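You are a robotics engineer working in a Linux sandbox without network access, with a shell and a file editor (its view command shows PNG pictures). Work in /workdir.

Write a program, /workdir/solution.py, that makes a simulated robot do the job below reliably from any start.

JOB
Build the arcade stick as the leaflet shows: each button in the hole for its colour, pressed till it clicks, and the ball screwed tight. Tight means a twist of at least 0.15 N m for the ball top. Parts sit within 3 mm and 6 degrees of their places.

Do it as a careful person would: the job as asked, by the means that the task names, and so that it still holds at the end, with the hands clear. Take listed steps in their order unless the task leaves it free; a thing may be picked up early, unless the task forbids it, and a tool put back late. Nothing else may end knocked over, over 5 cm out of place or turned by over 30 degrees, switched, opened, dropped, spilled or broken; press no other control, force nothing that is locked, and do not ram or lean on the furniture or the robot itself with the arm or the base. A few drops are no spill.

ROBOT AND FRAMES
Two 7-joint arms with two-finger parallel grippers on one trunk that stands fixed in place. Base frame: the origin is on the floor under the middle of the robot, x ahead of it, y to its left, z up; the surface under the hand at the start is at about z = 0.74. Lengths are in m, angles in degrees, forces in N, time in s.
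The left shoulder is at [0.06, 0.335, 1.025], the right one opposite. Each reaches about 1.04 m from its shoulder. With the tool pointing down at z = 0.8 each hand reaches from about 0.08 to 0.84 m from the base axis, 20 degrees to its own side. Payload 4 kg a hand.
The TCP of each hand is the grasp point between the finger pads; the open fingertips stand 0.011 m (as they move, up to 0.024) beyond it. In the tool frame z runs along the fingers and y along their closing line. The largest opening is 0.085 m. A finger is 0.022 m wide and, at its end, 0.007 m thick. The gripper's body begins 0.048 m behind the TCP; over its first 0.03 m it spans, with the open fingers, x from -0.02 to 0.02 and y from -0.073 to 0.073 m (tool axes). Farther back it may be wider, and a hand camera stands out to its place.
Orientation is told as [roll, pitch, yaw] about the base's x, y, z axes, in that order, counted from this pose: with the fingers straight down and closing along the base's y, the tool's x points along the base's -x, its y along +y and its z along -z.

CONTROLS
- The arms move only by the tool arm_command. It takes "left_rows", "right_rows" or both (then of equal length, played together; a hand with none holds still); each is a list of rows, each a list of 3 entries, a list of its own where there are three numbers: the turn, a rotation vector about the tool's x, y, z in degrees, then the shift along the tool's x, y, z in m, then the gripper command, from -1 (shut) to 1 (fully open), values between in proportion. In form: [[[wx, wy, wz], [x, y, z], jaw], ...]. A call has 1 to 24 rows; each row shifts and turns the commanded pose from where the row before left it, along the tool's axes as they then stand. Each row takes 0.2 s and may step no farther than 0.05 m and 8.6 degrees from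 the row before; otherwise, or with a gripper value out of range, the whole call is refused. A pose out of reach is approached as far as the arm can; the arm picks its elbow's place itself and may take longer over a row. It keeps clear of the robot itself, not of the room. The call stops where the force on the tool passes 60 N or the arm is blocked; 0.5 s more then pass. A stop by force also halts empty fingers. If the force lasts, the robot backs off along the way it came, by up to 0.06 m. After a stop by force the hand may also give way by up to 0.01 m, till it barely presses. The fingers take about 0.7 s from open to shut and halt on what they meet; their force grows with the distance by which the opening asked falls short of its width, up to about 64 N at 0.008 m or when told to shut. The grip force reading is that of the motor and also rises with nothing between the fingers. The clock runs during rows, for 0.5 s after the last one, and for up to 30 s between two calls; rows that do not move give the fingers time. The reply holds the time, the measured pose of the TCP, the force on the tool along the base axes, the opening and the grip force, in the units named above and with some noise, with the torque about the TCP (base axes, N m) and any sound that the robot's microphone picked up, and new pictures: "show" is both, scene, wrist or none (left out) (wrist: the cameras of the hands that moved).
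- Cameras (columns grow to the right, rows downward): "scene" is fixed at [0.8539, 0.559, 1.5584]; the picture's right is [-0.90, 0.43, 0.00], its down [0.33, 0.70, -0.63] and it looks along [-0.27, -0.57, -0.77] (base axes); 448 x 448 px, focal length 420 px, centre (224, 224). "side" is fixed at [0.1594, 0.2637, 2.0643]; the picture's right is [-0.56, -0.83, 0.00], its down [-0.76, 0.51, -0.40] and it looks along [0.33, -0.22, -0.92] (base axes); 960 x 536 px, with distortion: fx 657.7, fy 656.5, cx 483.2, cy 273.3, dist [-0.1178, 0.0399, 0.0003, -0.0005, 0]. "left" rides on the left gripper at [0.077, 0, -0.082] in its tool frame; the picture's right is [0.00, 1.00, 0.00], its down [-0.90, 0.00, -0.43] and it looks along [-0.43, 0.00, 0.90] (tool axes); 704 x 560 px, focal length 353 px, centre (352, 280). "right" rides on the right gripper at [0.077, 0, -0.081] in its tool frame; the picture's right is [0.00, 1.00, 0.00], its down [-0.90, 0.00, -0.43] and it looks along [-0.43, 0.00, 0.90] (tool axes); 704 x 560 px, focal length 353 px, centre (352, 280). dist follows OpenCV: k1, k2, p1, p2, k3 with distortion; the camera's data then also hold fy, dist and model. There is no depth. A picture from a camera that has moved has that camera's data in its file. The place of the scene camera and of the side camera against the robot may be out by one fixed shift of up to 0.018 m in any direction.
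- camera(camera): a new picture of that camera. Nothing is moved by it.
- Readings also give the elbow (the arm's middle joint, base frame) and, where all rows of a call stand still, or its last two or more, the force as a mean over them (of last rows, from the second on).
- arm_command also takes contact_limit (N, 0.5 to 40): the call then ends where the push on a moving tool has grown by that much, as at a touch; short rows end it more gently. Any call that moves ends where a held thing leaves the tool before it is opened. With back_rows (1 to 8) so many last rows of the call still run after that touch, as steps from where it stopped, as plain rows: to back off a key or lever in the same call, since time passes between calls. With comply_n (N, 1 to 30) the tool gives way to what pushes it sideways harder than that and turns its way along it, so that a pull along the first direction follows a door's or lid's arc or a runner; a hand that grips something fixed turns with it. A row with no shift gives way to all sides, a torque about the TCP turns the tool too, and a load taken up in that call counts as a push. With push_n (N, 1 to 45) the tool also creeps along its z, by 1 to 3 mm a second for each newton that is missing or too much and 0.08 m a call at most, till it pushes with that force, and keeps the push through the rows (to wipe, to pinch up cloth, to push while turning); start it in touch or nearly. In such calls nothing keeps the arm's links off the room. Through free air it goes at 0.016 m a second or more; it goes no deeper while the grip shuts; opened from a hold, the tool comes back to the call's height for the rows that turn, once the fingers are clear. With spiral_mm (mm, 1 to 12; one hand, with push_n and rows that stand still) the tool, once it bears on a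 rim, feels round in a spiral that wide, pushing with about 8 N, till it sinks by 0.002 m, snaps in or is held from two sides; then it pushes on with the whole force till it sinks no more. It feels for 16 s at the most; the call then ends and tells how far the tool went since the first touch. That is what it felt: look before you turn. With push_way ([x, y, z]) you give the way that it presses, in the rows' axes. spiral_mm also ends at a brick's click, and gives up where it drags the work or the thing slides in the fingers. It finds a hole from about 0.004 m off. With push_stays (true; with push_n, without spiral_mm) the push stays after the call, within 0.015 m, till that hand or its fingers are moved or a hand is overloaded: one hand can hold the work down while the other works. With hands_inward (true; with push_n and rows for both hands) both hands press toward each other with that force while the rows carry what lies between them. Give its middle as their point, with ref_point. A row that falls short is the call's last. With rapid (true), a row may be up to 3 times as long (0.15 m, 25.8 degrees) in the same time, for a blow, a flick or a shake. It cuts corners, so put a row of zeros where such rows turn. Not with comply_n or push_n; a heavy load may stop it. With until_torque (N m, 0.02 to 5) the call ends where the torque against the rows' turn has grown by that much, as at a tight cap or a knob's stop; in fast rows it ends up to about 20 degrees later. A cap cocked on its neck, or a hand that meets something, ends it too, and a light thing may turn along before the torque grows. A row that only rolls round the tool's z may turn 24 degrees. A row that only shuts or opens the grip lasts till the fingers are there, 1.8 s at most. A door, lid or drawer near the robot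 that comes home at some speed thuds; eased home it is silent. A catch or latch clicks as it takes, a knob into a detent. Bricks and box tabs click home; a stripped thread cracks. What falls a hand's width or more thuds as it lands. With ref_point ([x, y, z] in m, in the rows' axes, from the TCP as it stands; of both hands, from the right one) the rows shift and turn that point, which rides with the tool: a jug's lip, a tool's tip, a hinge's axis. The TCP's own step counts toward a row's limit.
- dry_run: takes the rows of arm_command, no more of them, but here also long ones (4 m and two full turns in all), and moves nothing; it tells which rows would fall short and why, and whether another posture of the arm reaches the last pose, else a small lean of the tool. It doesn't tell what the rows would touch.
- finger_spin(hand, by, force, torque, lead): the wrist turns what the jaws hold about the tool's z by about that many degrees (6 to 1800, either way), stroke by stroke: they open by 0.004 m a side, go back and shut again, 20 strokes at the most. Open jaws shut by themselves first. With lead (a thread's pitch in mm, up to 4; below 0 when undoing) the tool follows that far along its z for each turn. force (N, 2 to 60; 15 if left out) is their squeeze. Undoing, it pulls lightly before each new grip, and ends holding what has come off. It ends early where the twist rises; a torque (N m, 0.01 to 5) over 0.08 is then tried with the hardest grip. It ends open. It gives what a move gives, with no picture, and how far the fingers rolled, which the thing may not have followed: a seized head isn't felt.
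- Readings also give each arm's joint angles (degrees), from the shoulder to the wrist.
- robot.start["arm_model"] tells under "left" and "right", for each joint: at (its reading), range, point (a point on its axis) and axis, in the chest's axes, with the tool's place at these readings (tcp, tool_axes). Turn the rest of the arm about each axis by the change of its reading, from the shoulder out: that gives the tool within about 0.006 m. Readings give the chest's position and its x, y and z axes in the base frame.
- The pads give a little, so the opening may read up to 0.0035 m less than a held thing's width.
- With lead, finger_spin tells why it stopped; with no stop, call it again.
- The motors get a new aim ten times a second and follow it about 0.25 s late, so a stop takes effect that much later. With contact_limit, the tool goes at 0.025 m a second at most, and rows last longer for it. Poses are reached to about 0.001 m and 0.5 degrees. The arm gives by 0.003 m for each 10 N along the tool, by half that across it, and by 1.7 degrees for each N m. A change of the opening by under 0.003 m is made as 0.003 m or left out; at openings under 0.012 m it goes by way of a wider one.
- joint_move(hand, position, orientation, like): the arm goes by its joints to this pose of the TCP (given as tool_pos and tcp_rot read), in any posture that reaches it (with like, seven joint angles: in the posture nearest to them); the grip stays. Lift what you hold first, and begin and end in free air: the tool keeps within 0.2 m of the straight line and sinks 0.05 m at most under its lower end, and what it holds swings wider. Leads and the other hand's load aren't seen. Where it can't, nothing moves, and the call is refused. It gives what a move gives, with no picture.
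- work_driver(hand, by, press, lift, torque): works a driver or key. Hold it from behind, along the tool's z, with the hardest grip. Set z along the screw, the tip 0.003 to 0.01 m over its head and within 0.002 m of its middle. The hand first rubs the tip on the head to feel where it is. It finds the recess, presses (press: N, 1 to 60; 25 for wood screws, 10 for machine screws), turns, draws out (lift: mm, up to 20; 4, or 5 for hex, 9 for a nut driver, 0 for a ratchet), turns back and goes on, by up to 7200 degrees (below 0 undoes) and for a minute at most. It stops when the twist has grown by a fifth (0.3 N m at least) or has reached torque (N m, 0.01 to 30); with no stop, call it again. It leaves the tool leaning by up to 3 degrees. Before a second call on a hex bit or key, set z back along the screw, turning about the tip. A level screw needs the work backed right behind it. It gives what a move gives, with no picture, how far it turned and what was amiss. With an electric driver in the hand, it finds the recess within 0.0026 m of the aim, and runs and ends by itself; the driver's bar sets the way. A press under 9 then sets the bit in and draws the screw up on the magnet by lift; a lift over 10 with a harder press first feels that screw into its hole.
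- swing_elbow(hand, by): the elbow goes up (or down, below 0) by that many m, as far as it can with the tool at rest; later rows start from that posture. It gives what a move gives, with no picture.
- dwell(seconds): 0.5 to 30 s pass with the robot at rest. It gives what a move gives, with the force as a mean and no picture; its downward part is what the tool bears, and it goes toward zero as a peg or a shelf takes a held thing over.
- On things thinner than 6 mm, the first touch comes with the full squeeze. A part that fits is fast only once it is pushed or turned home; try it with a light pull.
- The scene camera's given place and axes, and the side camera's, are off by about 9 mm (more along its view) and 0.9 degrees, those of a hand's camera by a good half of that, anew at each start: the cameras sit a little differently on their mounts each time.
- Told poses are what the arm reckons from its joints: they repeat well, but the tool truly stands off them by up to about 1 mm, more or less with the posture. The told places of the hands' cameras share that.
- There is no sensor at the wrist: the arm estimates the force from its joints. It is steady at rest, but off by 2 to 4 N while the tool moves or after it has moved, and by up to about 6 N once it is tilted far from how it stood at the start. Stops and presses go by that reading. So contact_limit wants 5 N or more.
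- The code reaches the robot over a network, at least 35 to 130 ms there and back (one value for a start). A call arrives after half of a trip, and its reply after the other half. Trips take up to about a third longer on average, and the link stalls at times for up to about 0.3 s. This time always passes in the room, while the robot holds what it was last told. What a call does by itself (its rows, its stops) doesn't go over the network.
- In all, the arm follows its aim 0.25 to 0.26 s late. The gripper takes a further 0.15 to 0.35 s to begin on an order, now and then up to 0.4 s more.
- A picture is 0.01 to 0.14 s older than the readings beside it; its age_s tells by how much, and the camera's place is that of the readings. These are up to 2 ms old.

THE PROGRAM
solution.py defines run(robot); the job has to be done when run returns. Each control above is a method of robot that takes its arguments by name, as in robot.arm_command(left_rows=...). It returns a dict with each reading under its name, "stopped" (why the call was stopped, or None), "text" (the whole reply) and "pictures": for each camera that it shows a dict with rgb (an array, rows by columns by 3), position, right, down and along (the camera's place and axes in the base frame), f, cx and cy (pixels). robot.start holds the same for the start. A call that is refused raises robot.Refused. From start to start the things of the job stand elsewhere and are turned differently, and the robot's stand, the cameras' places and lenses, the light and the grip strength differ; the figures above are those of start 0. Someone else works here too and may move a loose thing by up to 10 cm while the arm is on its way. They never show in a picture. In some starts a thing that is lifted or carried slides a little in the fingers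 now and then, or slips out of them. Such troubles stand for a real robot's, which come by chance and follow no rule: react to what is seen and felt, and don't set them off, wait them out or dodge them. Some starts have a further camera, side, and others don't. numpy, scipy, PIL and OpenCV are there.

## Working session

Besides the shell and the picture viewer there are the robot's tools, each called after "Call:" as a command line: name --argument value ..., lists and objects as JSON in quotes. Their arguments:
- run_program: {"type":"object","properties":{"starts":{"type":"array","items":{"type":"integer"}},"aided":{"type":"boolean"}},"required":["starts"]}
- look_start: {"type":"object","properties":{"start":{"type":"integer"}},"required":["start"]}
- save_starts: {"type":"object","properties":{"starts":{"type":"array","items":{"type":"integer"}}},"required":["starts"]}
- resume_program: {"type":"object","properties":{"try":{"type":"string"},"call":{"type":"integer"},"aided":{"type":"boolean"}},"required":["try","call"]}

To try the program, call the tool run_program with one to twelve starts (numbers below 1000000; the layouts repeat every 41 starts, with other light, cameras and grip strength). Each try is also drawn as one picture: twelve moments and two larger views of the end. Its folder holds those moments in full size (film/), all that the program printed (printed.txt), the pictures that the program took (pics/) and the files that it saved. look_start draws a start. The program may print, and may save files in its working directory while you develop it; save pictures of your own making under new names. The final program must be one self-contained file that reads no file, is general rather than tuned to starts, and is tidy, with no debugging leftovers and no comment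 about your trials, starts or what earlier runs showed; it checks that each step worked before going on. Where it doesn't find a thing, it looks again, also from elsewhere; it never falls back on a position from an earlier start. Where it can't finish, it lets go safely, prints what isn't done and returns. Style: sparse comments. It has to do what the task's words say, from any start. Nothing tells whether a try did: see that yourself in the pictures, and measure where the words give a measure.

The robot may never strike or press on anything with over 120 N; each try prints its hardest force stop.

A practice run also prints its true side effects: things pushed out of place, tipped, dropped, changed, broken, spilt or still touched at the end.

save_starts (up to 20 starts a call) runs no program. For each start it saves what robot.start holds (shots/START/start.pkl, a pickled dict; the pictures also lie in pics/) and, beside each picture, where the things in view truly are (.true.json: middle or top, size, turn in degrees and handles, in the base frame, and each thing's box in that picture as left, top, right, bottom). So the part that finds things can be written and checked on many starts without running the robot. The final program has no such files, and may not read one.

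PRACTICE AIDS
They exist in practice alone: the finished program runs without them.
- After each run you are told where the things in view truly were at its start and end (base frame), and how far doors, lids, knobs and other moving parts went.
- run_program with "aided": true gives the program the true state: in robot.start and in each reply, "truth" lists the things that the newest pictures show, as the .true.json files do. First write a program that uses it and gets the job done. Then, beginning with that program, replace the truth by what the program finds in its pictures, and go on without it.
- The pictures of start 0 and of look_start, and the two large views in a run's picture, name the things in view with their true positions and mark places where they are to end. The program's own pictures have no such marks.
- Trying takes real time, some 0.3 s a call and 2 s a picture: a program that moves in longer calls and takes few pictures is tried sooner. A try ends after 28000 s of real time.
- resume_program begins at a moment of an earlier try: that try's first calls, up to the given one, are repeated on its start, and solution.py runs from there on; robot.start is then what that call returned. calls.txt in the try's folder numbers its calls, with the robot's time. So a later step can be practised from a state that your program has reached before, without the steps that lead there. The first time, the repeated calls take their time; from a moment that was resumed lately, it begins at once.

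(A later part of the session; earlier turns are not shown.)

```bash
cd /workdir && sed -n 1,420p src/e_job.py
```

```text
Step = namedtuple('Step', 'kind colour hole hand')
STEPS = ([Step(SMALL, 'white', 8, 'left'), Step(SMALL, 'orange', 9, 'left')]
         + [Step(BIG, colour, hole, 'right') for hole, colour in
            enumerate(('blue', 'yellow', 'green', 'red', 'green', 'red', 'blue', 'yellow'))]
         + [Step(SLEEVE, 'black', None, 'left'), Step(WASHER, 'black', None, 'left'), Step(BALL, 'red', None, 'left')])

# Where a hand looks, ahead and out to its own side: for its tray, and over all of its part of the table.
TRAY_LOOKOUTS = ((0.63, 0.28), (0.6, 0.19), (0.62, 0.4), (0.75, 0.3))
TABLE_LOOKOUTS = grid((0.38, 0.56, 0.74), (-0.1, 0.07, 0.23, 0.4))

# The way in, from where the part is last looked at: its foot's height over the panel and its offset ahead
# (mm), and its tilt. The washer fits the loose sleeve closely, so its near side is hooked over the rim first.
INTO_HOLE = ((8, 0, 0), (5, 0, 0), (3, 0, 0), (1.2, 0, 0))
ONTO_SHAFT = ((44, 0, 0), (41, 0, 0), (39, 0, 0), (37.2, 0, 0))
OVER_SLEEVE = ((44, -1.5, 15), (31, -1.8, 15), (27.4, -1.8, 15), (27.4, 1.1, 15), (25.5, 0.8, 8), (23.5, 0.3, 0))
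APPROACHES = {BIG: INTO_HOLE, SMALL: INTO_HOLE, SLEEVE: ONTO_SHAFT, WASHER: OVER_SLEEVE, BALL: ONTO_SHAFT}


def named(step):
    return f'{step.colour} {step.kind.name}' + (f' in hole {step.hole + 1}' if step.hole is not None else '')


class Job:
    def __init__(self, robot):
        self.arms = {name: Arm(robot, name) for name in ('left', 'right')}
        self.arm = self.arms['right']
        self.case = None
        self.done = []
        self.dropped = False
        self.held = self.grasp = None
        self.placed, self.lost, self.decoys, self.failed = False, None, [], []

    def seat(self, step, above=0.0):
        place = SHAFT if step.hole is None else HOLES[step.hole]
        return self.case.at(place) + UP * (step.kind.seat + step.kind.foot + above)

    def fitted(self):
        """The shaft, then the parts that are in place."""
        return [(POST, Pose(self.case.at(SHAFT), np.eye(3)))] + [
            (step.kind, Pose(self.seat(step), np.eye(3))) for step in self.done]

    def filled(self):
        return [step.hole for step in self.done]

    # The case

    def take_up(self, hand):
        if self.arm.name != hand:
            self.arm.park()
            self.arm = self.arms[hand]
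        if self.case is None:
            self.find_case()
        if not self.arm.mount.any():
            self.calibrate()

    def find_case(self):
        arm = self.arm
        for x, y in ((0.65, 0.05), (0.62, -0.05), (0.62, 0.15), (0.75, 0.05), (0.52, 0.05)):
            arm.travel(arm.vantage(np.array([x, y, PANEL_Z]), 0.25, 35))
            view = arm.look('case')
            case, share = fit_case(view, search_case(view), self.filled(), view.hidden())
            note('case', case.p, heading(case.R[:, 0]), share)  #DEV
            if share > 0.55:
                self.case = levelled(case)
                return
        raise Trouble('the case was not found')

    def calibrate(self):
        arm, views = self.arm, []
        arm.opening = OPEN
        for x, y, height, twist in ((0, 0.05, 0.2, 20), (-0.05, 0, 0.14, 75), (0, 0, 0.15, 135), (0, -0.05, 0.13, 25)):
            arm.travel(arm.vantage(self.case.p + (x, y, 0), height, twist))
            views.append(arm.look('calib'))
        mount, case, share = calibrate(views, levelled(self.case), self.filled(), self.fitted())
        if share < 0.75:
            self.case = None
            raise Trouble('the panel could not be measured')
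        offset = Pose(finger_offset(views), np.eye(3))
        arm.mount, arm.offset, arm.aim, self.case = mount, offset, arm.aim.then(offset), case
        note('calib', case.p, heading(case.R[:, 0]), share, mount[:3] * 1000, np.degrees(mount[3:]), offset.p * 1000, DEV['fingers'])  #DEV

    def track_case(self, view, part):
        case, share = fit_case(view, self.case, self.filled(), view.hidden(self.fitted() + [part]))
        note('  track', (case.p - self.case.p) * 1000, share)  #DEV
        if share < 0.5:
            self.case = None
            raise Trouble('the case is not where it was')
        self.case = case

    # Finding parts

    def sight(self, view, point=None):
        """A view with the mask of what hides a loose part, the case too where the part is beside it."""
        hidden = view.hidden(self.fitted()[1:])
        if point is not None and not over(self.case, point):
            view.cover(hidden, self.case.at(grid(*[(-half, half) for half in CASE_HALF], (TABLE_Z - PANEL_Z, 0))), 1)
        return view, hidden

    def standing_parts(self, view):
        """The parts that stand in the trays, with no two in one place."""
        parts = []
        found = [part for kind, colour in {step[:2] for step in STEPS[len(self.done):] if step.hand == self.arm.name}
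                 for part in spot(*self.sight(view), kind, colour, self.case, False)]
        for part in sorted(found, key=lambda part: -part.score):
            if all(norm(part.pose.p[:2] - other.pose.p[:2]) > 0.022 for other in parts):
                parts.append(part)
        note('  seen', ' '.join('%s/%s(%.3f,%.3f)%.2f' % (p.kind.name[:3], p.colour[:3], *p.pose.p[:2], p.score) for p in parts))  #DEV
        return parts

    def is_decoy(self, point):
        return any(norm(point[:2] - decoy[:2]) < 0.015 for decoy in self.decoys)

    def survey(self, step):
        """Looks over the tray. Gives, picture by picture, the wanted parts' poses and all parts seen."""
        arm = self.arm
        for x, y in TRAY_LOOKOUTS:
            arm.travel(arm.vantage(np.array([x, arm.side * y, TRAY_Z]), 0.19, 20))
            parts = self.standing_parts(arm.look('survey'))
            yield [part.pose for part in parts if part[:2] == step[:2] and not self.is_decoy(part.pose.p)], parts

    def search(self, step):
        """Like the survey, for a part that may lie anywhere and in any way, beginning where it was lost."""
        arm = self.arm
        start = np.array([0.63, arm.side * 0.28]) if self.lost is None else self.lost[:2]
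        for place in [start] + sorted(TABLE_LOOKOUTS * (1, arm.side), key=lambda place: norm(place - start)):
            arm.travel(arm.vantage(np.append(place, TRAY_Z), 0.19, 20))
            view = arm.look('search')
            found = spot(*self.sight(view), step.kind, step.colour, self.case, True)
            note('  found', ' '.join('(%.3f,%.3f,%.3f)%.0f:%.2f' % (*p.pose.p, lean(p.pose.R[:, 2]), p.score) for p in found))  #DEV
            for part in sorted(found, key=lambda part: norm(part.pose.p[:2] - start) - 0.3 * part.score):
                if not self.is_decoy(part.pose.p):
                    yield self.inspect(step, part.pose.p)
                    self.decoys.append(part.pose.p)

    def inspect(self, step, point):
        arm, sights = self.arm, []
        for twist in (20, 90, 160):
            arm.travel(arm.vantage(point, 0.13, twist).nudged(np.array([0.02, 0, 0, 0, 0, 0])))
            sights.append(self.sight(arm.look('inspect'), point))
        poses = examine(sights, step.kind, step.colour, self.case, point)
        note('  examined', [(p.p.round(4), round(lean(p.R[:, 2])), round(heading(p.R[:, 2]))) for p in poses], max([s for _, s in DEV['fits']], default=0))  #DEV
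        return poses, self.standing_parts(sights[0][0]) if poses else []

    def bare_spot(self):
        """The place on the table near the robot that shows the fewest edges."""
        arm = self.arm
        arm.travel(arm.vantage(np.array([0.42, 0.25 * arm.side, TABLE_Z]), 0.24, 90))
        view = arm.look('bare')
        edges = np.maximum(view.edginess[:8].max(0), view.hidden()) ** 4
        disc = np.vstack([radius * ring(48) for radius in np.arange(0.002, 0.06, 0.002)])
        spots = [spot for spot in grid((0.38, 0.41, 0.44), arm.side * np.arange(0.1, 0.37, 0.03), [TABLE_Z])
                 if not over(self.case, spot, 0.07)]
        return min(spots, key=lambda spot: edges[view.pixels(view.project(spot + disc))].mean()
                   + 0.01 * abs(spot[1]))

    def plans(self, step, pose, parts):
        arm, kind = self.arm, step.kind
        others = [(part.kind, part.pose) for part in parts if norm(part.pose.p[:2] - pose.p[:2]) > 0.02]
        choices = [grasp._replace(cost=grasp.cost + 25 * sum(norm(grasp.tool.toward(tool) * (20, 20, 0, 1, 1, 1)) < 0.4
                                                             for tool in self.failed))
                   for grasp in grasps(arm, kind, pose, others + self.fitted(), self.case)]
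        if not upright(pose):
            return list(set_downs(arm, kind, choices, self.bare_spot(), self.fitted(), self.case)) if choices else []
        ways = placings(arm, kind, self.seat(step), self.fitted(), self.case)
        return [Plan(grasp.cost + ways[grasp.tilt][0], grasp, ways[grasp.tilt][1], None)
                for grasp in choices if grasp.tilt in ways]

    def choose(self, step):
        self.arm.opening = OPEN
        for poses, parts in chain(() if self.dropped else self.survey(step), self.search(step)):
            plans = [plan for pose in poses for plan in self.plans(step, pose, parts)]
            if plans:
                return min(plans, key=lambda plan: plan.cost)
        self.decoys.clear()
        raise Trouble('it was not found within reach')

    # Handling

    def close_look(self, step, pose):
        view, hidden = sight = self.sight(self.arm.look('pre'), pose.p)
        floor, shifts = floor_under(self.case, pose.p), grid(*[np.arange(-16, 17)] * 2)
        shift = shifts[outline_scores(view, step.kind, pose, shifts, floor).argmax()]
        guess = Pose(view.on_level(view.project(pose.p) + shift, pose.p[2]), pose.R)
        seen, score = likeness([sight], step.kind, guess, spread((3, 3, 0.05), (0.05,) * 3), (3, 2), floor)
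        note('  near', (seen.p - pose.p) * 1000, score)  #DEV
        if score < 0.75:
            self.decoys.append(pose.p)
            raise Trouble('it is no longer where it was')
        return sight, seen

    def fetch(self, step, grasp):
        arm, kind = self.arm, step.kind
        self.failed.append(grasp.tool)
        arm.opening = grasp.width + SPARE
        arm.travel(at_carry_height(grasp.tool))
        far, part = self.close_look(step, grasp.part)
        arm.move(grasp.tool.shifted(part.p - grasp.part.p + UP * 0.03), step=0.025)
        near, part = self.close_look(step, part)
        # A glossy ball's outline tells its height worse than the surface under it does.
        sigma = spread((3, 3, 0.1 if kind is BALL else 3), (0.01,) * 3)
        part, _ = fit_part([far, near], kind, part, sigma, (4, 3, 2, 1.5), floor_under(self.case, part.p))
        note('  both', (part.p - grasp.part.p) * 1000, part.p, _)  #DEV
        tool = grasp.tool.shifted(part.p - grasp.part.p)
        arm.move(tool.shifted(UP * 0.027))
        if not arm.lower(tool, 0.005, 8) and arm.pose.p[2] > tool.p[2] + 0.002:
            self.lost = part.p
            raise Trouble('the fingers met something')
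        width = arm.close_on(grasp.width, grasp.width if kind is BALL else SQUEEZE, 1 if upright(part) else 5)
        note('  grip', arm.width * 1000, arm.reading('gripper_force'), arm.reading('wrist_force'))  #DEV
        self.held, self.grasp = arm.pose.inverse().then(part), grasp._replace(tool=tool, width=width)
        self.check_hold()
        arm.move(arm.aim.shifted(UP * 0.024), step=0.008)
        arm.rise(CARRY_Z)
        self.check_hold()
        self.failed.pop()

    def holds_it(self):
        return abs(self.arm.width - self.grasp.width) < 0.0035

    def check_hold(self):
        if not self.holds_it():
            raise Trouble('it is not between the fingers')

    def put_down(self, tool):
        arm = self.arm
        arm.travel(at_carry_height(tool))
        arm.move(tool.shifted(UP * 0.025), step=0.025)
        arm.lower(tool.shifted(-UP * 0.002), 0.004, 6)
        self.lost = arm.pose.then(self.held).p
        self.release()

    def release(self):
        self.arm.grip(self.grasp.width + 0.004)
        self.held = None
        self.arm.move(self.arm.aim.shifted(UP * 0.03), step=0.01)

    def let_go(self):
        """After a trouble: puts a held part back, or notes where it left the fingers."""
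        arm = self.arm
        if self.held is not None and self.holds_it():
            self.put_down(self.grasp.tool)
        elif self.held is not None:
            self.held, self.lost, self.dropped = None, arm.pose.p, True
        if arm.width > arm.opening + 0.002:
            arm.grip(arm.width + SPARE)

    def measure_held(self, view, kind, floor=-1.0):
        """Finds the part in the fingers; where it fits badly, it may have slid or turned in them."""
        sights, was = [(view, view.hidden(fingers=False))], view.tool.then(self.held)
        sigma = spread((0.15, 0.3, 2), (0.2, 2 if kind is not BALL else 0.01, 0.01))
        part, score = likeness(sights, kind, was, sigma, (4, 2, 1.5), floor)
        first = score  #DEV
        if score < 1.05:
            turns = [0] if kind is BALL else np.arange(-3, 4) / 8
            nudges = grid([0], [0], np.arange(-0.006, 0.0061, 0.0015), [0], turns, [0])
            guess = max((was.nudged(x) for x in nudges), key=lambda at: outline_scores(view, kind, at, [(0, 0)], floor))
            other, better = likeness(sights, kind, guess, sigma * (3, 1, 1, 1, 2, 1), (6, 4, 2, 1.5), floor)
            if better > score + 0.2:
                part, score = other, better
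        change = was.inverse().then(part)  #DEV
        note('  held', change.p * 1000, Rotation.from_matrix(change.R).as_rotvec(degrees=True)[:2], first, score)  #DEV
        self.held = view.tool.inverse().then(part)
        return part

    def holding(self, step, yaw, foot, ahead=0.0, tilt=0.0):
        """The tool's pose that has the held part over its place, its foot this high over the panel."""
        point = self.seat(step, foot - step.kind.seat) + ahead * attitude(yaw)[:, 0]
        return Pose(point, attitude(yaw, tilt)).then(self.held.inverse())

    def foot_height(self, kind):
        """How high the highest point of the held part's foot is over the panel."""
        foot = self.arm.pose.then(self.held).at(min(kind.stack[0, 0], 0.008) * ring(12) - kind.foot * UP)
        return foot[:, 2].max() - self.case.p[2]

    def sight_in(self, kind):
        view = self.arm.look('low')
        self.check_hold()
        self.track_case(view, (kind, self.measure_held(view, kind)))

    def insert(self, step, yaw):
        arm, kind = self.arm, step.kind
        start, *way = [(foot / 1000, ahead / 1000, tilt) for foot, ahead, tilt in APPROACHES[kind]]
        arm.travel(at_carry_height(self.holding(step, yaw, *start)))
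        self.sight_in(kind)
        for _ in range(3):
            arm.move(self.holding(step, yaw, *start), step=0.015)
            self.sight_in(kind)
            dev_spoil(self)  #DEV
            for waypoint in way:
                arm.move(self.holding(step, yaw, *waypoint), step=0.004)
            depth = room(kind, self.holding(step, yaw, start[0]), self.fitted(), self.case)
            goal = self.holding(step, yaw, max(start[0] - depth, kind.seat + 0.002))
            for _ in range(2 if kind in BUTTONS else 1):
                free = arm.lower(goal, 0.003, 7)
                self.check_hold()
                note('  lowered', free, self.foot_height(kind) * 1000, arm.force)  #DEV
                if free or self.foot_height(kind) < kind.caught:
                    break
            else:
                if kind is not WASHER:
                    arm.feel_down(8, 5 if kind is BALL else 3)
            view = arm.look('in')
            self.check_hold()
            self.measure_held(view, kind, self.case.p[2] if step.hole is not None else -1.0)
            note('  in', 'lowest', max(start[0] - depth, kind.seat + 0.002) * 1000, 'foot', self.foot_height(kind) * 1000, arm.force)  #DEV
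            if self.foot_height(kind) < kind.caught:
                return
            arm.move(arm.aim.shifted(UP * (start[0] - self.foot_height(kind))), step=0.005)
        raise Trouble('it did not go in')

    def bring(self, step):
        """Takes the part to its place; a fallen one is first stood up."""
        for _ in range(5):
            plan = self.choose(step)
            note('  plan', plan.cost, 'tilt', plan.grasp.tilt, 'yaw', heading(-plan.grasp.tool.R[:, 0]), 'w', plan.grasp.width * 1000, plan.yaw if plan.set_down is None else (plan.set_down.p, round(lean(plan.set_down.R @ plan.grasp.tool.R.T @ plan.grasp.part.R[:, 2])), round(lean(-plan.set_down.R[:, 2]))))  #DEV
            self.fetch(step, plan.grasp)
            self.arm.sounds.clear()
            if plan.set_down is None:
                return self.insert(step, plan.yaw)
            self.dropped = True
            self.put_down(plan.set_down)
        raise Trouble('it could not be stood up')

    def height_over_seat(self, step):
        """Looks at the part in its place, from other sides if need be; it has to be there."""
        arm, kind = self.arm, step.kind
        for twist in (None, 30, 110):
            if twist or norm(arm.pose.p - self.seat(step)) > 0.1:
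                arm.travel(arm.vantage(self.seat(step), 0.1, twist or 70))
            view = arm.look('placed')
            self.track_case(view, (kind, Pose(self.seat(step), np.eye(3))))
            part, score = likeness([(view, view.hidden())], kind, Pose(self.seat(step, 0.001), np.eye(3)),
                                   spread((0.3, 0.3, 3), (3, 3, 0.01)), (8, 4, 2, 1.5), self.case.p[2] + 0.0005)
            height = part.p[2] - self.seat(step)[2]
            note('  placed', (part.p - self.seat(step)) * 1000, lean(part.R[:, 2]), score, arm.sounds)  #DEV
            if score > (0.75 if step.colour == 'black' else 1.15) and height < (0.0025 if step.colour == 'black' else 0.008):
                return height
        self.placed, self.lost, self.dropped = False, self.seat(step), True
        raise Trouble('it is not seen in its place')

    def press(self, step):
        """Pushes the button down with the shut fingers till it clicks."""
        arm, cap = self.arm, self.seat(step) + UP * step.kind.top
        for tilt in TILTS:
            R = attitude(arm.yaws(cap)[0], tilt) @ DOWNWARD
            tool = Pose(cap - R @ (0.009 if tilt else 0, 0, tip_reach(0)), R)
            if arm.reaches(tool.shifted(UP * 0.045)):
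                break
        arm.opening = 0.0
        arm.move(tool.shifted(UP * 0.04))
        self.height_over_seat(step)
        arm.move(tool.shifted(UP * 0.04), tool.shifted(UP * 0.015), step=0.015)
        arm.lower(tool.shifted(-UP * 0.004), 0.003, 6)
        rest = arm.force
        log = []  #DEV
        for _ in range(12):
            push = arm.force - rest
            if arm.heard('snap') or push[2] > 48:
                break
            arm.attempt(arm.aim.shifted(push * (0.0002, 0.0002, 0) - UP * 0.005), step=0.003)
            log.append((arm.force - rest).round().astype(int).tolist() + [round(float(arm.pose.p[2] - tool.p[2]) * 1000, 1)])  #DEV
        note('  press', tilt, log, arm.sounds)  #DEV
        arm.move(tool.shifted(UP * 0.04), step=0.01)
        if not arm.heard('snap') and self.height_over_seat(step) > 0.0005:
            raise Trouble('it did not click')

    def screw(self, step):
        """Turns the ball about the shaft stroke by stroke; the tool leans only as far as the reach needs."""
        arm, centre = self.arm, self.seat(step, 0.002)
        bearing = arm.bearing(centre)

        def around(turns):
            return [Pose(centre - R @ (0, 0, tip_reach(BALL.width) - 0.008), R) for R in turns]

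        for tilt in TILTS:
            half = 52.5 if tilt < 10 else 37.5
            stroke = [attitude(bearing + yaw, tilt) @ attitude(arm.side * (half + 22)) @ DOWNWARD
                      for yaw in np.arange(half, -half - 1, -7.5)]
            if all(arm.reaches(pose) for pose in around(stroke)):
                break
        note('  strokes', len(stroke), tilt)  #DEV
        arm.grip(BALL.width + SPARE)
        if norm(arm.pose.p - centre) > 0.025:
            arm.travel(around(stroke)[0].shifted(UP * 0.04))
        halts = 0
        for _ in range(40):
            arm.move(*around(arm.turns_to(stroke[0])))
            arm.grip(0.0)
            self.check_hold()
            start = arm.pose
            free = arm.attempt(*[pose.shifted(-0.001 * UP) for pose in around(stroke[1:])], until_torque=0.3)
            self.check_hold()
            turned = abs(heading(arm.pose.then(start.inverse()).R[:, 0]))
            note('  stroke', free, turned, arm.reading('wrist_torque'), arm.force, arm.reading('gripper_force'), (pivot(start, arm.pose, centre[2]) - centre) * 1000, arm.sounds)  #DEV
            if free:
                centre = (centre + pivot(start, arm.pose, centre[2])) / 2
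            arm.grip(BALL.width + SPARE)
            halts = halts + 1 if turned < 25 else 0
            if halts == 2:
                arm.move(arm.aim.shifted(UP * 0.03), step=0.01)
                return
        raise Trouble('it did not come tight')

    def carry_out(self, step):
        note('STEP', named(step), 't', self.arm.reply['clock'], 'call', DEV['calls'], 'look', DEV['looks'] + 1)  #DEV
        DEV['step'] = step  #DEV
        if self.placed:
            self.height_over_seat(step)
        else:
            self.bring(step)
            self.placed, self.held = True, None
            if step.kind is not BALL:
                self.release()
        if step.kind in BUTTONS:
            return self.press(step)
        if step.kind is BALL:
            self.screw(step)
        if self.height_over_seat(step) > 0.0025:
            raise Trouble('it stands too high')
```

```bash
cd /workdir && sed -n '421,$p' src/e_job.py; cat src/dev.py
```

```text
    def complete(self, step):
        """Tries a step a few times, in the end with the other hand too."""
        self.placed, self.lost, self.decoys, self.failed = False, None, [], []
        other = 'left' if step.hand == 'right' else 'right'
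        for hand in [step.hand] * 5 + [other] * 2:
            try:
                self.let_go()
                self.take_up(hand)
                self.carry_out(step)
                self.done.append(step)
                return True
            except Trouble as trouble:
                note('TROUBLE', trouble)  #DEV
                print(f'The {named(step)}: {trouble}.')
        return False

    def finish(self):
        for _ in range(3):
            try:
                self.let_go()
                return self.arm.park()
            except Trouble as trouble:
                print(f'Drawing back: {trouble}.')


def run(robot):
    job = Job(robot)
    dev_resume(job)  #DEV
    for step in STEPS[len(job.done):]:
        if not job.complete(step):
            break
    job.finish()
    for step in STEPS[len(job.done):]:
        print(f'Not done: the {named(step)}.')
import pickle
DEV = {'calls': 0, 'looks': 0}
np.set_printoptions(precision=2, suppress=True, linewidth=200)
def note(*a):
    with open('my_log.txt', 'a') as f:
        print(*[('%.2f' % x if isinstance(x, float) else np.array2string(x, precision=4 if abs(x).max() < 1.2 and x.size == 3 and x[2] > 0.7 else 2, floatmode='fixed') if isinstance(x, np.ndarray) else x) for x in a], file=f)
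def dev_reply(arm):
    DEV['calls'] += 1
    r = arm.reply
    with open('my_calls.txt', 'a') as f:
        extra = [l[:400] for l in r['text'].split('\n') if not l.startswith(('clock', 'left_', 'right_', 'chest', 'truth', 'left joints', 'right joints'))]
        print(DEV['calls'], r['clock'], arm.name[0], arm.reading('tool_pos'), arm.reading('tcp_rot'), 'e', (arm.pose.p - arm.aim.p) * 1000, 'F', arm.reading('wrist_force'), arm.reading('wrist_torque'), 'w', arm.width, arm.reading('gripper_force'), arm.reading('joint angles'), arm.reading('elbow'), extra, file=f)
def dev_look(arm, picture, tag, truth=None):
    DEV['calls'] += 1; DEV['looks'] += 1
    job = DEV.get('job')
    p = dict(picture); p['rgb'] = cv2.imencode('.png', np.ascontiguousarray(picture['rgb']))[1]
    state = dict(case=job.case and tuple(job.case), held=job.held and tuple(job.held), done=[DEV['steps'].index(s) for s in job.done], step=DEV.get('step') and DEV['steps'].index(DEV['step']), hand=arm.name, call=DEV['calls'], offset=arm.offset.p.tolist(), truth=truth)
    pickle.dump((p, tuple(arm.pose), arm.width, arm.mount, state), open('my_%03d_%s.pkl' % (DEV['looks'], tag), 'wb'))
    note(' look', DEV['looks'], tag)


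def dev_resume(job):
    DEV['job'], DEV['steps'] = job, list(STEPS)
    if RESUME and 'first' in RESUME:
        STEPS[:] = STEPS[RESUME['first']:]
    elif RESUME and 'case' in RESUME:
        job.case = Pose(*map(np.array, RESUME['case']))
        job.done = STEPS[:RESUME['done']]
        job.arm = job.arms[RESUME['hand']]
        for name, (mount, offset) in RESUME['arms'].items():
            arm = job.arms[name]
            arm.mount, arm.offset = np.array(mount), Pose(np.array(offset), np.eye(3))
            arm.aim = arm.pose
            arm.opening = min(OPEN, arm.width)
        if 'steps' in RESUME:
            STEPS[:] = [DEV['steps'][k] for k in RESUME['steps']]
            job.done = []
        job.dropped = RESUME.get('dropped', False)
        if 'lost' in RESUME:
            complete, lost = job.take_up, list(RESUME['lost'])
            def take_up(hand):
                step = STEPS[len(job.done)]
                if DEV.get('began') != len(job.done) and lost:
                    DEV['began'] = len(job.done); job.lost = np.array(lost.pop(0))
                complete(hand)
            job.take_up = take_up
    if RESUME and 'repeat' in RESUME:
        dev_repeats(job, RESUME['repeat'])
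    if RESUME and 'slip' in RESUME:
        dev_slips(job, dict(RESUME['slip']))


def dev_spoil(job):
    if DEV.get('spoil') is not None:
        job.held = job.held.nudged(np.array([*DEV['spoil'], 0, 0, 0]) / 1000)
        note('  spoil', np.array(DEV['spoil']))


def dev_repeats(job, counts):
    insert = job.insert
    rng = np.random.default_rng(int(job.arm.pose.p[0] * 1e4))
    def repeating(step, yaw):
        for k in range(counts.get(DEV['steps'].index(step), 0)):
            DEV['spoil'] = rng.uniform(-1, 1, 3) * (0.6, 0.4, 0.5) * (k > 0)
            held = job.held
            insert(step, yaw)
            job.arm.move(job.arm.aim.shifted(UP * 0.045), step=0.006)
            job.held = held
            note('REPEAT')
        DEV['spoil'] = None
        insert(step, yaw)
    job.insert = repeating


def dev_slips(job, slips):
    """Lets the listed steps' parts fall once, at a share of their way."""
    insert = job.insert
    def slipping(step, yaw):
        k = DEV['steps'].index(step)
        if k not in slips:
            return insert(step, yaw)
        arm = job.arm
        goal = at_carry_height(job.holding(step, yaw, 0))
        rows = arm.rows_to(arm.aim.nudged(arm.aim.toward(goal) * slips.pop(k)), 0.04)
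        opening = arm.opening
        for row in rows[-3:]:
            row[2] = 1.0
        arm.call(arm.robot.arm_command, **{arm.name + '_rows': rows})
        arm.grip(opening)
        note('DROP', named(step), arm.pose.p, arm.sounds)
        raise Trouble('dropped on purpose')
    job.insert = slipping
```

Call:
run_program --starts '[10,13,15,17,18,2,8,11,5,20]'

```text
start 10: the program ran to its end; ended at 355 s after 242 calls; force stops 0; side effects: none; picture: runs/022_start10/film.png
truly, at the start (base frame, m): arcade stick middle [0.636, 0.088, 0.785], turned 6.0 degrees; shaft sleeve middle [0.709, 0.401, 0.757], turned 85.0 degrees; dust washer middle [0.704, 0.341, 0.757], turned 85.0 degrees; arcade button middle [0.664, -0.326, 0.758], turned 65.0 degrees; arcade button middle [0.6, -0.175, 0.758], turned 90.0 degrees; arcade button middle [0.735, -0.224, 0.758], turned 44.0 degrees; arcade button middle [0.6, -0.24, 0.758], turned 90.0 degrees; arcade button middle [0.6, -0.305, 0.758], turned 90.0 degrees; arcade button middle [0.665, -0.24, 0.758], turned 90.0 degrees; arcade button middle [0.691, -0.154, 0.758], turned -114.0 degrees; arcade button middle [0.741, -0.299, 0.758], turned 65.0 degrees; small arcade button middle [0.629, 0.411, 0.758], turned 85.0 degrees; small arcade button middle [0.625, 0.355, 0.758], turned 85.0 degrees; ball top middle [0.701, 0.272, 0.76], turned 52.0 degrees; bottom letter boxes door middle [0.597, -0.556, 1.07], turned to 0.0 degrees (shut 0.0, open 105.0); button tray middle [0.665, -0.24, 0.744], turned -90.0 degrees
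truly, at the end (base frame, m): arcade stick middle [0.636, 0.088, 0.785], turned 6.0 degrees; shaft sleeve middle [0.549, 0.066, 0.808], turned 71.0 degrees; dust washer middle [0.549, 0.066, 0.796], turned 59.0 degrees; arcade button middle [0.664, -0.326, 0.758], turned 65.0 degrees; arcade button middle [0.6, -0.175, 0.758], turned 90.0 degrees; arcade button middle [0.735, -0.224, 0.758], turned 44.0 degrees; arcade button middle [0.6, -0.24, 0.758], turned 90.0 degrees; arcade button middle [0.6, -0.305, 0.758], turned 90.0 degrees; arcade button middle [0.665, -0.24, 0.758], turned 90.0 degrees; arcade button middle [0.691, -0.154, 0.758], turned -114.0 degrees; arcade button middle [0.741, -0.299, 0.758], turned 65.0 degrees; small arcade button middle [0.629, 0.411, 0.758], turned 85.0 degrees; small arcade button middle [0.625, 0.355, 0.758], turned 85.0 degrees; ball top middle [0.549, 0.066, 0.838], turned 3.0 degrees; bottom letter boxes door middle [0.597, -0.556, 1.07], turned to 0.0 degrees (shut 0.0, open 105.0); network plug middle [0.616, -0.388, 0.746], turned 90.0 degrees
truly, parts that move: bottom letter boxes door turns from 0 (shut) to 105 (open) degrees: 0 at the start, 0 to 0 on the way, 0 at the end

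start 13: the program ran to its end; ended at 346 s after 260 calls; force stops 0; side effects: none; picture: runs/022_start13/film.png
truly, at the start (base frame, m): arcade stick middle [0.651, 0.043, 0.785], turned 165.0 degrees; shaft sleeve middle [0.706, 0.408, 0.757], turned 90.0 degrees; dust washer middle [0.706, 0.348, 0.757], turned 90.0 degrees; arcade button middle [0.741, -0.313, 0.758], turned 176.0 degrees; arcade button middle [0.66, -0.293, 0.758], turned -54.0 degrees; arcade button middle [0.717, -0.17, 0.758], turned 0.0 degrees; arcade button middle [0.6, -0.24, 0.758], turned 90.0 degrees; arcade button middle [0.6, -0.305, 0.758], turned 90.0 degrees; arcade button middle [0.665, -0.24, 0.758], turned 90.0 degrees; arcade button middle [0.665, -0.175, 0.758], turned 90.0 degrees; arcade button middle [0.735, -0.254, 0.758], turned -126.0 degrees; small arcade button middle [0.626, 0.411, 0.758], turned 90.0 degrees; small arcade button middle [0.626, 0.355, 0.758], turned 90.0 degrees; ball top middle [0.678, 0.284, 0.76], turned 176.0 degrees; button tray middle [0.665, -0.24, 0.744], turned -90.0 degrees; network plug middle [0.616, -0.388, 0.746], turned 90.0 degrees
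truly, at the end (base frame, m): arcade stick middle [0.651, 0.043, 0.785], turned 165.0 degrees; shaft sleeve middle [0.739, 0.033, 0.808], turned 72.0 degrees; dust washer middle [0.739, 0.033, 0.796], turned 69.0 degrees; arcade button middle [0.741, -0.313, 0.758], turned 176.0 degrees; arcade button middle [0.66, -0.293, 0.758], turned -54.0 degrees; arcade button middle [0.717, -0.17, 0.758], turned 0.0 degrees; arcade button middle [0.6, -0.24, 0.758], turned 90.0 degrees; arcade button middle [0.6, -0.305, 0.758], turned 90.0 degrees; arcade button middle [0.665, -0.24, 0.758], turned 90.0 degrees; arcade button middle [0.665, -0.175, 0.758], turned 90.0 degrees; arcade button middle [0.735, -0.254, 0.758], turned -126.0 degrees; small arcade button middle [0.626, 0.411, 0.758], turned 90.0 degrees; small arcade button middle [0.626, 0.355, 0.758], turned 90.0 degrees; ball top middle [0.739, 0.033, 0.838], turned 142.0 degrees; bottom letter boxes door middle [0.597, -0.556, 1.07], turned to 0.0 degrees (shut 0.0, open 105.0); network plug middle [0.616, -0.388, 0.746], turned 90.0 degrees
truly, parts that move: bottom letter boxes door turns from 0 (shut) to 105 (open) degrees: 0 at the start, 0 to 0 on the way, 0 at the end

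start 15: the program ran to its end; ended at 552 s after 454 calls; force stops 0; side effects: none; picture: runs/022_start15/film.png
truly, at the start (base frame, m): arcade stick middle [0.615, -0.004, 0.785], turned -169.0 degrees; shaft sleeve middle [0.675, 0.35, 0.757], turned 83.0 degrees; dust washer middle [0.669, 0.291, 0.757], turned 83.0 degrees; arcade button middle [0.609, -0.337, 0.758], turned 142.0 degrees; arcade button middle [0.55, -0.225, 0.758], turned 90.0 degrees; arcade button middle [0.68, -0.225, 0.758], turned 90.0 degrees; arcade button middle [0.55, -0.29, 0.758], turned 90.0 degrees; arcade button middle [0.55, -0.355, 0.758], turned 90.0 degrees; arcade button middle [0.699, -0.301, 0.758], turned 164.0 degrees; arcade button middle [0.615, -0.225, 0.758], turned 90.0 degrees; arcade button middle [0.701, -0.374, 0.758], turned -169.0 degrees; small arcade button middle [0.596, 0.363, 0.758], turned 83.0 degrees; small arcade button middle [0.613, 0.301, 0.758], turned -109.0 degrees; ball top middle [0.586, 0.251, 0.76], turned -112.0 degrees; bottom letter boxes door middle [0.547, -0.606, 1.07], turned to 0.0 degrees (shut 0.0, open 105.0); network plug middle [0.566, -0.438, 0.746], turned 90.0 degrees
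truly, at the end (base frame, m): arcade stick middle [0.617, -0.003, 0.785], turned -169.0 degrees; shaft sleeve middle [0.701, 0.026, 0.808], turned 84.0 degrees; dust washer middle [0.701, 0.025, 0.796], turned 66.0 degrees; arcade button middle [0.609, -0.337, 0.758], turned 142.0 degrees; arcade button middle [0.55, -0.225, 0.758], turned 90.0 degrees; arcade button middle [0.68, -0.225, 0.758], turned 90.0 degrees; arcade button middle [0.55, -0.29, 0.758], turned 90.0 degrees; arcade button middle [0.55, -0.355, 0.758], turned 90.0 degrees; arcade button middle [0.699, -0.301, 0.758], turned 164.0 degrees; arcade button middle [0.615, -0.225, 0.758], turned 90.0 degrees; arcade button middle [0.701, -0.374, 0.758], turned -169.0 degrees; small arcade button middle [0.596, 0.362, 0.758], turned 83.0 degrees; small arcade button middle [0.613, 0.301, 0.758], turned -109.0 degrees; ball top middle [0.701, 0.025, 0.838], turned -160.0 degrees; bottom letter boxes door middle [0.547, -0.606, 1.07], turned to 0.0 degrees (shut 0.0, open 105.0); network plug middle [0.566, -0.438, 0.746], turned 90.0 degrees
truly, parts that move: bottom letter boxes door turns from 0 (shut) to 105 (open) degrees: 0 at the start, 0 to 0 on the way, 0 at the end
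The black dust washer: it did not go in.
The black dust washer: it did not go in.

start 17: the program ran to its end; ended at 359 s after 257 calls; force stops 0; side effects: none; picture: runs/022_start17/film.png
truly, at the start (base frame, m): arcade stick middle [0.655, 0.105, 0.785], turned 25.0 degrees; shaft sleeve middle [0.754, 0.459, 0.757], turned 89.0 degrees; dust washer middle [0.753, 0.399, 0.757], turned 89.0 degrees; arcade button middle [0.733, -0.252, 0.758], turned -71.0 degrees; arcade button middle [0.702, -0.102, 0.758], turned 143.0 degrees; arcade button middle [0.803, -0.11, 0.758], turned -170.0 degrees; arcade button middle [0.65, -0.19, 0.758], turned 90.0 degrees; arcade button middle [0.66, -0.247, 0.758], turned 123.0 degrees; arcade button middle [0.794, -0.274, 0.758], turned 152.0 degrees; arcade button middle [0.727, -0.165, 0.758], turned -72.0 degrees; arcade button middle [0.797, -0.172, 0.758], turned -49.0 degrees; small arcade button middle [0.674, 0.463, 0.758], turned 89.0 degrees; small arcade button middle [0.673, 0.407, 0.758], turned 89.0 degrees; ball top middle [0.678, 0.353, 0.76], turned -161.0 degrees; bottom letter boxes door middle [0.647, -0.506, 1.07], turned to 0.0 degrees (shut 0.0, open 105.0); lever parts tray middle [0.713, 0.405, 0.75], turned -91.0 degrees
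truly, at the end (base frame, m): arcade stick middle [0.655, 0.105, 0.785], turned 25.0 degrees; shaft sleeve middle [0.58, 0.056, 0.808], turned 73.0 degrees; dust washer middle [0.58, 0.055, 0.796], turned 64.0 degrees; arcade button middle [0.733, -0.252, 0.758], turned -71.0 degrees; arcade button middle [0.702, -0.102, 0.758], turned 143.0 degrees; arcade button middle [0.803, -0.11, 0.758], turned -170.0 degrees; arcade button middle [0.65, -0.19, 0.758], turned 90.0 degrees; arcade button middle [0.66, -0.247, 0.758], turned 123.0 degrees; arcade button middle [0.794, -0.274, 0.758], turned 152.0 degrees; arcade button middle [0.727, -0.165, 0.758], turned -72.0 degrees; arcade button middle [0.797, -0.172, 0.758], turned -49.0 degrees; small arcade button middle [0.674, 0.463, 0.758], turned 89.0 degrees; small arcade button middle [0.673, 0.407, 0.758], turned 89.0 degrees; ball top middle [0.581, 0.056, 0.838], turned 137.0 degrees; bottom letter boxes door middle [0.647, -0.506, 1.07], turned to 0.0 degrees (shut 0.0, open 105.0); network plug middle [0.666, -0.338, 0.746], turned 90.0 degrees
truly, parts that move: bottom letter boxes door turns from 0 (shut) to 105 (open) degrees: 0 at the start, 0 to 0 on the way, 0 at the end

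start 18: the program ran to its end; ended at 506 s after 367 calls; force stops 0; side effects: none; picture: runs/022_start18/film.png
truly, at the start (base frame, m): arcade stick middle [0.638, 0.067, 0.785], turned 162.0 degrees; shaft sleeve middle [0.695, 0.405, 0.757], turned 90.0 degrees; dust washer middle [0.695, 0.345, 0.757], turned 90.0 degrees; arcade button middle [0.698, -0.314, 0.758], turned -17.0 degrees; arcade button middle [0.6, -0.175, 0.758], turned 90.0 degrees; arcade button middle [0.73, -0.175, 0.758], turned 90.0 degrees; arcade button middle [0.6, -0.24, 0.758], turned 90.0 degrees; arcade button middle [0.6, -0.305, 0.758], turned 90.0 degrees; arcade button middle [0.665, -0.24, 0.758], turned 90.0 degrees; arcade button middle [0.665, -0.175, 0.758], turned 90.0 degrees; arcade button middle [0.721, -0.249, 0.758], turned -5.0 degrees; small arcade button middle [0.615, 0.408, 0.758], turned 90.0 degrees; small arcade button middle [0.712, 0.267, 0.758], turned 83.0 degrees; ball top middle [0.622, 0.265, 0.761], turned -180.0 degrees; bottom letter boxes door middle [0.597, -0.556, 1.07], turned to 0.0 degrees (shut 0.0, open 105.0); network plug middle [0.616, -0.388, 0.746], turned 90.0 degrees
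truly, at the end (base frame, m): arcade stick middle [0.638, 0.067, 0.785], turned 162.0 degrees; shaft sleeve middle [0.726, 0.05, 0.808], turned 146.0 degrees; dust washer middle [0.726, 0.05, 0.796], turned 69.0 degrees; arcade button middle [0.698, -0.314, 0.758], turned -17.0 degrees; arcade button middle [0.6, -0.175, 0.758], turned 90.0 degrees; arcade button middle [0.73, -0.175, 0.758], turned 90.0 degrees; arcade button middle [0.6, -0.24, 0.758], turned 90.0 degrees; arcade button middle [0.6, -0.305, 0.758], turned 90.0 degrees; arcade button middle [0.665, -0.24, 0.758], turned 90.0 degrees; arcade button middle [0.665, -0.175, 0.758], turned 90.0 degrees; arcade button middle [0.721, -0.249, 0.758], turned -5.0 degrees; small arcade button middle [0.614, 0.408, 0.758], turned 90.0 degrees; small arcade button middle [0.711, 0.267, 0.758], turned 83.0 degrees; ball top middle [0.726, 0.05, 0.838], turned 144.0 degrees; bottom letter boxes door middle [0.597, -0.556, 1.07], turned to 0.0 degrees (shut 0.0, open 105.0); network plug middle [0.616, -0.388, 0.746], turned 90.0 degrees
truly, parts that move: bottom letter boxes door turns from 0 (shut) to 105 (open) degrees: 0 at the start, 0 to 0 on the way, 0 at the end
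The black dust washer: the left arm fell short.
The red ball top: it is no longer where it was.

start 2: the program ran to its end; ended at 343 s after 241 calls; force stops 0; side effects: none; picture: runs/022_start2/film.png
truly, at the start (base frame, m): arcade stick middle [0.747, -0.005, 0.785], turned -90.0 degrees; shaft sleeve middle [0.745, 0.355, 0.757], turned 90.0 degrees; dust washer middle [0.745, 0.295, 0.757], turned 90.0 degrees; arcade button middle [0.776, -0.354, 0.758], turned 38.0 degrees; arcade button middle [0.65, -0.225, 0.758], turned 90.0 degrees; arcade button middle [0.77, -0.206, 0.758], turned -166.0 degrees; arcade button middle [0.65, -0.29, 0.758], turned 90.0 degrees; arcade button middle [0.65, -0.355, 0.758], turned 90.0 degrees; arcade button middle [0.715, -0.29, 0.758], turned 90.0 degrees; arcade button middle [0.707, -0.215, 0.758], turned 11.0 degrees; arcade button middle [0.793, -0.269, 0.758], turned 108.0 degrees; small arcade button middle [0.665, 0.358, 0.758], turned 90.0 degrees; small arcade button middle [0.696, 0.29, 0.758], turned -167.0 degrees; ball top middle [0.661, 0.216, 0.761], turned 111.0 degrees; lever parts tray middle [0.705, 0.3, 0.75], turned -90.0 degrees; bottom letter boxes door middle [0.647, -0.606, 1.07], turned to 0.0 degrees (shut 0.0, open 105.0)
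truly, at the end (base frame, m): arcade stick middle [0.747, -0.005, 0.785], turned -90.0 degrees; shaft sleeve middle [0.736, 0.083, 0.808], turned 39.0 degrees; dust washer middle [0.736, 0.083, 0.796], turned 72.0 degrees; arcade button middle [0.776, -0.354, 0.758], turned 38.0 degrees; arcade button middle [0.65, -0.225, 0.758], turned 90.0 degrees; arcade button middle [0.77, -0.206, 0.758], turned -166.0 degrees; arcade button middle [0.65, -0.29, 0.758], turned 90.0 degrees; arcade button middle [0.65, -0.355, 0.758], turned 90.0 degrees; arcade button middle [0.715, -0.29, 0.758], turned 90.0 degrees; arcade button middle [0.707, -0.215, 0.758], turned 11.0 degrees; arcade button middle [0.793, -0.269, 0.758], turned 108.0 degrees; small arcade button middle [0.665, 0.358, 0.758], turned 90.0 degrees; small arcade button middle [0.696, 0.29, 0.758], turned -167.0 degrees; ball top middle [0.736, 0.083, 0.838], turned 81.0 degrees; bottom letter boxes door middle [0.647, -0.606, 1.07], turned to 0.0 degrees (shut 0.0, open 105.0); network plug middle [0.666, -0.438, 0.746], turned 90.0 degrees
truly, parts that move: bottom letter boxes door turns from 0 (shut) to 105 (open) degrees: 0 at the start, 0 to 0 on the way, 0 at the end

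start 8: the program ran to its end; ended at 353 s after 253 calls; force stops 0; side effects: none; picture: runs/022_start8/film.png
truly, at the start (base frame, m): arcade stick middle [0.646, 0.067, 0.785], turned 147.0 degrees; shaft sleeve middle [0.686, 0.408, 0.757], turned 88.0 degrees; dust washer middle [0.684, 0.348, 0.757], turned 88.0 degrees; arcade button middle [0.665, -0.305, 0.758], turned 90.0 degrees; arcade button middle [0.6, -0.175, 0.758], turned 90.0 degrees; arcade button middle [0.715, -0.176, 0.758], turned 73.0 degrees; arcade button middle [0.6, -0.24, 0.758], turned 90.0 degrees; arcade button middle [0.6, -0.305, 0.758], turned 90.0 degrees; arcade button middle [0.728, -0.293, 0.758], turned 70.0 degrees; arcade button middle [0.668, -0.241, 0.758], turned 17.0 degrees; arcade button middle [0.73, -0.24, 0.758], turned 90.0 degrees; small arcade button middle [0.606, 0.413, 0.758], turned 88.0 degrees; small arcade button middle [0.707, 0.289, 0.758], turned 26.0 degrees; ball top middle [0.638, 0.292, 0.76], turned 92.0 degrees; lever parts tray middle [0.644, 0.354, 0.75], turned -92.0 degrees; button tray middle [0.665, -0.24, 0.744], turned -90.0 degrees
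truly, at the end (base frame, m): arcade stick middle [0.646, 0.067, 0.785], turned 147.0 degrees; shaft sleeve middle [0.727, 0.03, 0.808], turned 81.0 degrees; dust washer middle [0.726, 0.029, 0.796], turned 68.0 degrees; arcade button middle [0.665, -0.305, 0.758], turned 90.0 degrees; arcade button middle [0.6, -0.175, 0.758], turned 90.0 degrees; arcade button middle [0.715, -0.176, 0.758], turned 73.0 degrees; arcade button middle [0.6, -0.24, 0.758], turned 90.0 degrees; arcade button middle [0.6, -0.305, 0.758], turned 90.0 degrees; arcade button middle [0.728, -0.293, 0.758], turned 70.0 degrees; arcade button middle [0.668, -0.241, 0.758], turned 17.0 degrees; arcade button middle [0.73, -0.24, 0.758], turned 90.0 degrees; small arcade button middle [0.606, 0.413, 0.758], turned 88.0 degrees; small arcade button middle [0.707, 0.289, 0.758], turned 26.0 degrees; ball top middle [0.727, 0.03, 0.838], turned 57.0 degrees; bottom letter boxes door middle [0.597, -0.556, 1.07], turned to 0.0 degrees (shut 0.0, open 105.0); network plug middle [0.616, -0.388, 0.746], turned 90.0 degrees
truly, parts that move: bottom letter boxes door turns from 0 (shut) to 105 (open) degrees: 0 at the start, 0 to 0 on the way, 0 at the end

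start 11: the program ran to its end; ended at 363 s after 261 calls; force stops 0; side effects: none; picture: runs/022_start11/film.png
truly, at the start (base frame, m): arcade stick middle [0.718, 0.061, 0.785], turned 99.0 degrees; shaft sleeve middle [0.695, 0.405, 0.757], turned 90.0 degrees; dust washer middle [0.695, 0.345, 0.757], turned 90.0 degrees; arcade button middle [0.659, -0.314, 0.758], turned 180.0 degrees; arcade button middle [0.603, -0.155, 0.758], turned 26.0 degrees; arcade button middle [0.719, -0.232, 0.758], turned 165.0 degrees; arcade button middle [0.608, -0.223, 0.758], turned -51.0 degrees; arcade button middle [0.6, -0.305, 0.758], turned 90.0 degrees; arcade button middle [0.665, -0.24, 0.758], turned 90.0 degrees; arcade button middle [0.665, -0.175, 0.758], turned 90.0 degrees; arcade button middle [0.721, -0.308, 0.758], turned 52.0 degrees; small arcade button middle [0.615, 0.408, 0.758], turned 90.0 degrees; small arcade button middle [0.615, 0.352, 0.758], turned 90.0 degrees; ball top middle [0.7, 0.282, 0.76], turned -123.0 degrees; bottom letter boxes door middle [0.597, -0.556, 1.07], turned to 0.0 degrees (shut 0.0, open 105.0); network plug middle [0.616, -0.388, 0.746], turned 90.0 degrees
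truly, at the end (base frame, m): arcade stick middle [0.718, 0.061, 0.785], turned 99.0 degrees; shaft sleeve middle [0.744, -0.023, 0.808], turned 80.0 degrees; dust washer middle [0.744, -0.023, 0.796], turned 65.0 degrees; arcade button middle [0.659, -0.314, 0.758], turned 180.0 degrees; arcade button middle [0.603, -0.155, 0.758], turned 26.0 degrees; arcade button middle [0.719, -0.232, 0.758], turned 165.0 degrees; arcade button middle [0.608, -0.223, 0.758], turned -51.0 degrees; arcade button middle [0.6, -0.305, 0.758], turned 90.0 degrees; arcade button middle [0.665, -0.24, 0.758], turned 90.0 degrees; arcade button middle [0.665, -0.175, 0.758], turned 90.0 degrees; arcade button middle [0.721, -0.308, 0.758], turned 52.0 degrees; small arcade button middle [0.615, 0.408, 0.758], turned 90.0 degrees; small arcade button middle [0.615, 0.352, 0.758], turned 90.0 degrees; ball top middle [0.744, -0.024, 0.838], turned -162.0 degrees; bottom letter boxes door middle [0.597, -0.556, 1.07], turned to 0.0 degrees (shut 0.0, open 105.0); network plug middle [0.616, -0.388, 0.746], turned 90.0 degrees
truly, parts that move: bottom letter boxes door turns from 0 (shut) to 105 (open) degrees: 0 at the start, 0 to 0 on the way, 0 at the end

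start 5: the program ran to its end; ended at 337 s after 242 calls; force stops 0; side effects: none; picture: runs/022_start5/film.png
truly, at the start (base frame, m): arcade stick middle [0.676, 0.102, 0.785], turned -87.0 degrees; shaft sleeve middle [0.665, 0.458, 0.757], turned 94.0 degrees; dust washer middle [0.669, 0.398, 0.757], turned 94.0 degrees; arcade button middle [0.684, -0.214, 0.758], turned 86.0 degrees; arcade button middle [0.6, -0.125, 0.758], turned 90.0 degrees; arcade button middle [0.734, -0.107, 0.758], turned -42.0 degrees; arcade button middle [0.66, -0.275, 0.758], turned 149.0 degrees; arcade button middle [0.619, -0.179, 0.758], turned 131.0 degrees; arcade button middle [0.745, -0.243, 0.758], turned -88.0 degrees; arcade button middle [0.665, -0.125, 0.758], turned 90.0 degrees; arcade button middle [0.73, -0.19, 0.758], turned 90.0 degrees; small arcade button middle [0.585, 0.455, 0.758], turned 94.0 degrees; small arcade button middle [0.61, 0.411, 0.758], turned 94.0 degrees; ball top middle [0.625, 0.315, 0.761], turned 38.0 degrees; bottom letter boxes door middle [0.597, -0.506, 1.07], turned to 0.0 degrees (shut 0.0, open 105.0); lever parts tray middle [0.628, 0.4, 0.75], turned -86.0 degrees
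truly, at the end (base frame, m): arcade stick middle [0.676, 0.102, 0.785], turned -87.0 degrees; shaft sleeve middle [0.659, 0.189, 0.808], turned 72.0 degrees; dust washer middle [0.659, 0.188, 0.796], turned 78.0 degrees; arcade button middle [0.684, -0.214, 0.758], turned 86.0 degrees; arcade button middle [0.6, -0.125, 0.758], turned 90.0 degrees; arcade button middle [0.734, -0.107, 0.758], turned -42.0 degrees; arcade button middle [0.66, -0.275, 0.758], turned 149.0 degrees; arcade button middle [0.619, -0.179, 0.758], turned 131.0 degrees; arcade button middle [0.745, -0.243, 0.758], turned -88.0 degrees; arcade button middle [0.665, -0.125, 0.758], turned 90.0 degrees; arcade button middle [0.73, -0.19, 0.758], turned 90.0 degrees; small arcade button middle [0.585, 0.455, 0.758], turned 94.0 degrees; small arcade button middle [0.61, 0.411, 0.758], turned 94.0 degrees; ball top middle [0.659, 0.189, 0.838], turned -1.0 degrees; bottom letter boxes door middle [0.597, -0.506, 1.07], turned to 0.0 degrees (shut 0.0, open 105.0); network plug middle [0.616, -0.338, 0.746], turned 90.0 degrees
truly, parts that move: bottom letter boxes door turns from 0 (shut) to 105 (open) degrees: 0 at the start, 0 to 0 on the way, 0 at the end

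start 20: the program ran to its end; ended at 360 s after 253 calls; force stops 0; side effects: none; picture: runs/022_start20/film.png
truly, at the start (base frame, m): arcade stick middle [0.588, 0.062, 0.785], turned -83.0 degrees; shaft sleeve middle [0.645, 0.405, 0.757], turned 90.0 degrees; dust washer middle [0.645, 0.345, 0.757], turned 90.0 degrees; arcade button middle [0.631, -0.282, 0.758], turned 37.0 degrees; arcade button middle [0.55, -0.175, 0.758], turned 90.0 degrees; arcade button middle [0.689, -0.163, 0.758], turned -70.0 degrees; arcade button middle [0.55, -0.24, 0.758], turned 90.0 degrees; arcade button middle [0.552, -0.327, 0.758], turned -156.0 degrees; arcade button middle [0.696, -0.295, 0.758], turned 7.0 degrees; arcade button middle [0.625, -0.156, 0.758], turned 7.0 degrees; arcade button middle [0.599, -0.223, 0.758], turned 174.0 degrees; small arcade button middle [0.565, 0.408, 0.758], turned 90.0 degrees; small arcade button middle [0.675, 0.286, 0.758], turned 115.0 degrees; ball top middle [0.583, 0.339, 0.76], turned 127.0 degrees; bottom letter boxes door middle [0.547, -0.556, 1.07], turned to 0.0 degrees (shut 0.0, open 105.0); button tray middle [0.615, -0.24, 0.744], turned -90.0 degrees
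truly, at the end (base frame, m): arcade stick middle [0.588, 0.062, 0.785], turned -83.0 degrees; shaft sleeve middle [0.565, 0.149, 0.808], turned 79.0 degrees; dust washer middle [0.565, 0.148, 0.796], turned 72.0 degrees; arcade button middle [0.631, -0.282, 0.758], turned 37.0 degrees; arcade button middle [0.55, -0.175, 0.758], turned 90.0 degrees; arcade button middle [0.689, -0.163, 0.758], turned -70.0 degrees; arcade button middle [0.55, -0.24, 0.758], turned 90.0 degrees; arcade button middle [0.552, -0.327, 0.758], turned -156.0 degrees; arcade button middle [0.696, -0.295, 0.758], turned 7.0 degrees; arcade button middle [0.625, -0.156, 0.758], turned 7.0 degrees; arcade button middle [0.599, -0.223, 0.758], turned 174.0 degrees; small arcade button middle [0.565, 0.408, 0.758], turned 90.0 degrees; small arcade button middle [0.675, 0.286, 0.758], turned 115.0 degrees; ball top middle [0.565, 0.148, 0.838], turned 84.0 degrees; bottom letter boxes door middle [0.547, -0.556, 1.07], turned to 0.0 degrees (shut 0.0, open 105.0); network plug middle [0.566, -0.388, 0.746], turned 90.0 degrees
truly, parts that move: bottom letter boxes door turns from 0 (shut) to 105 (open) degrees: 0 at the start, 0 to 0 on the way, 0 at the end
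```

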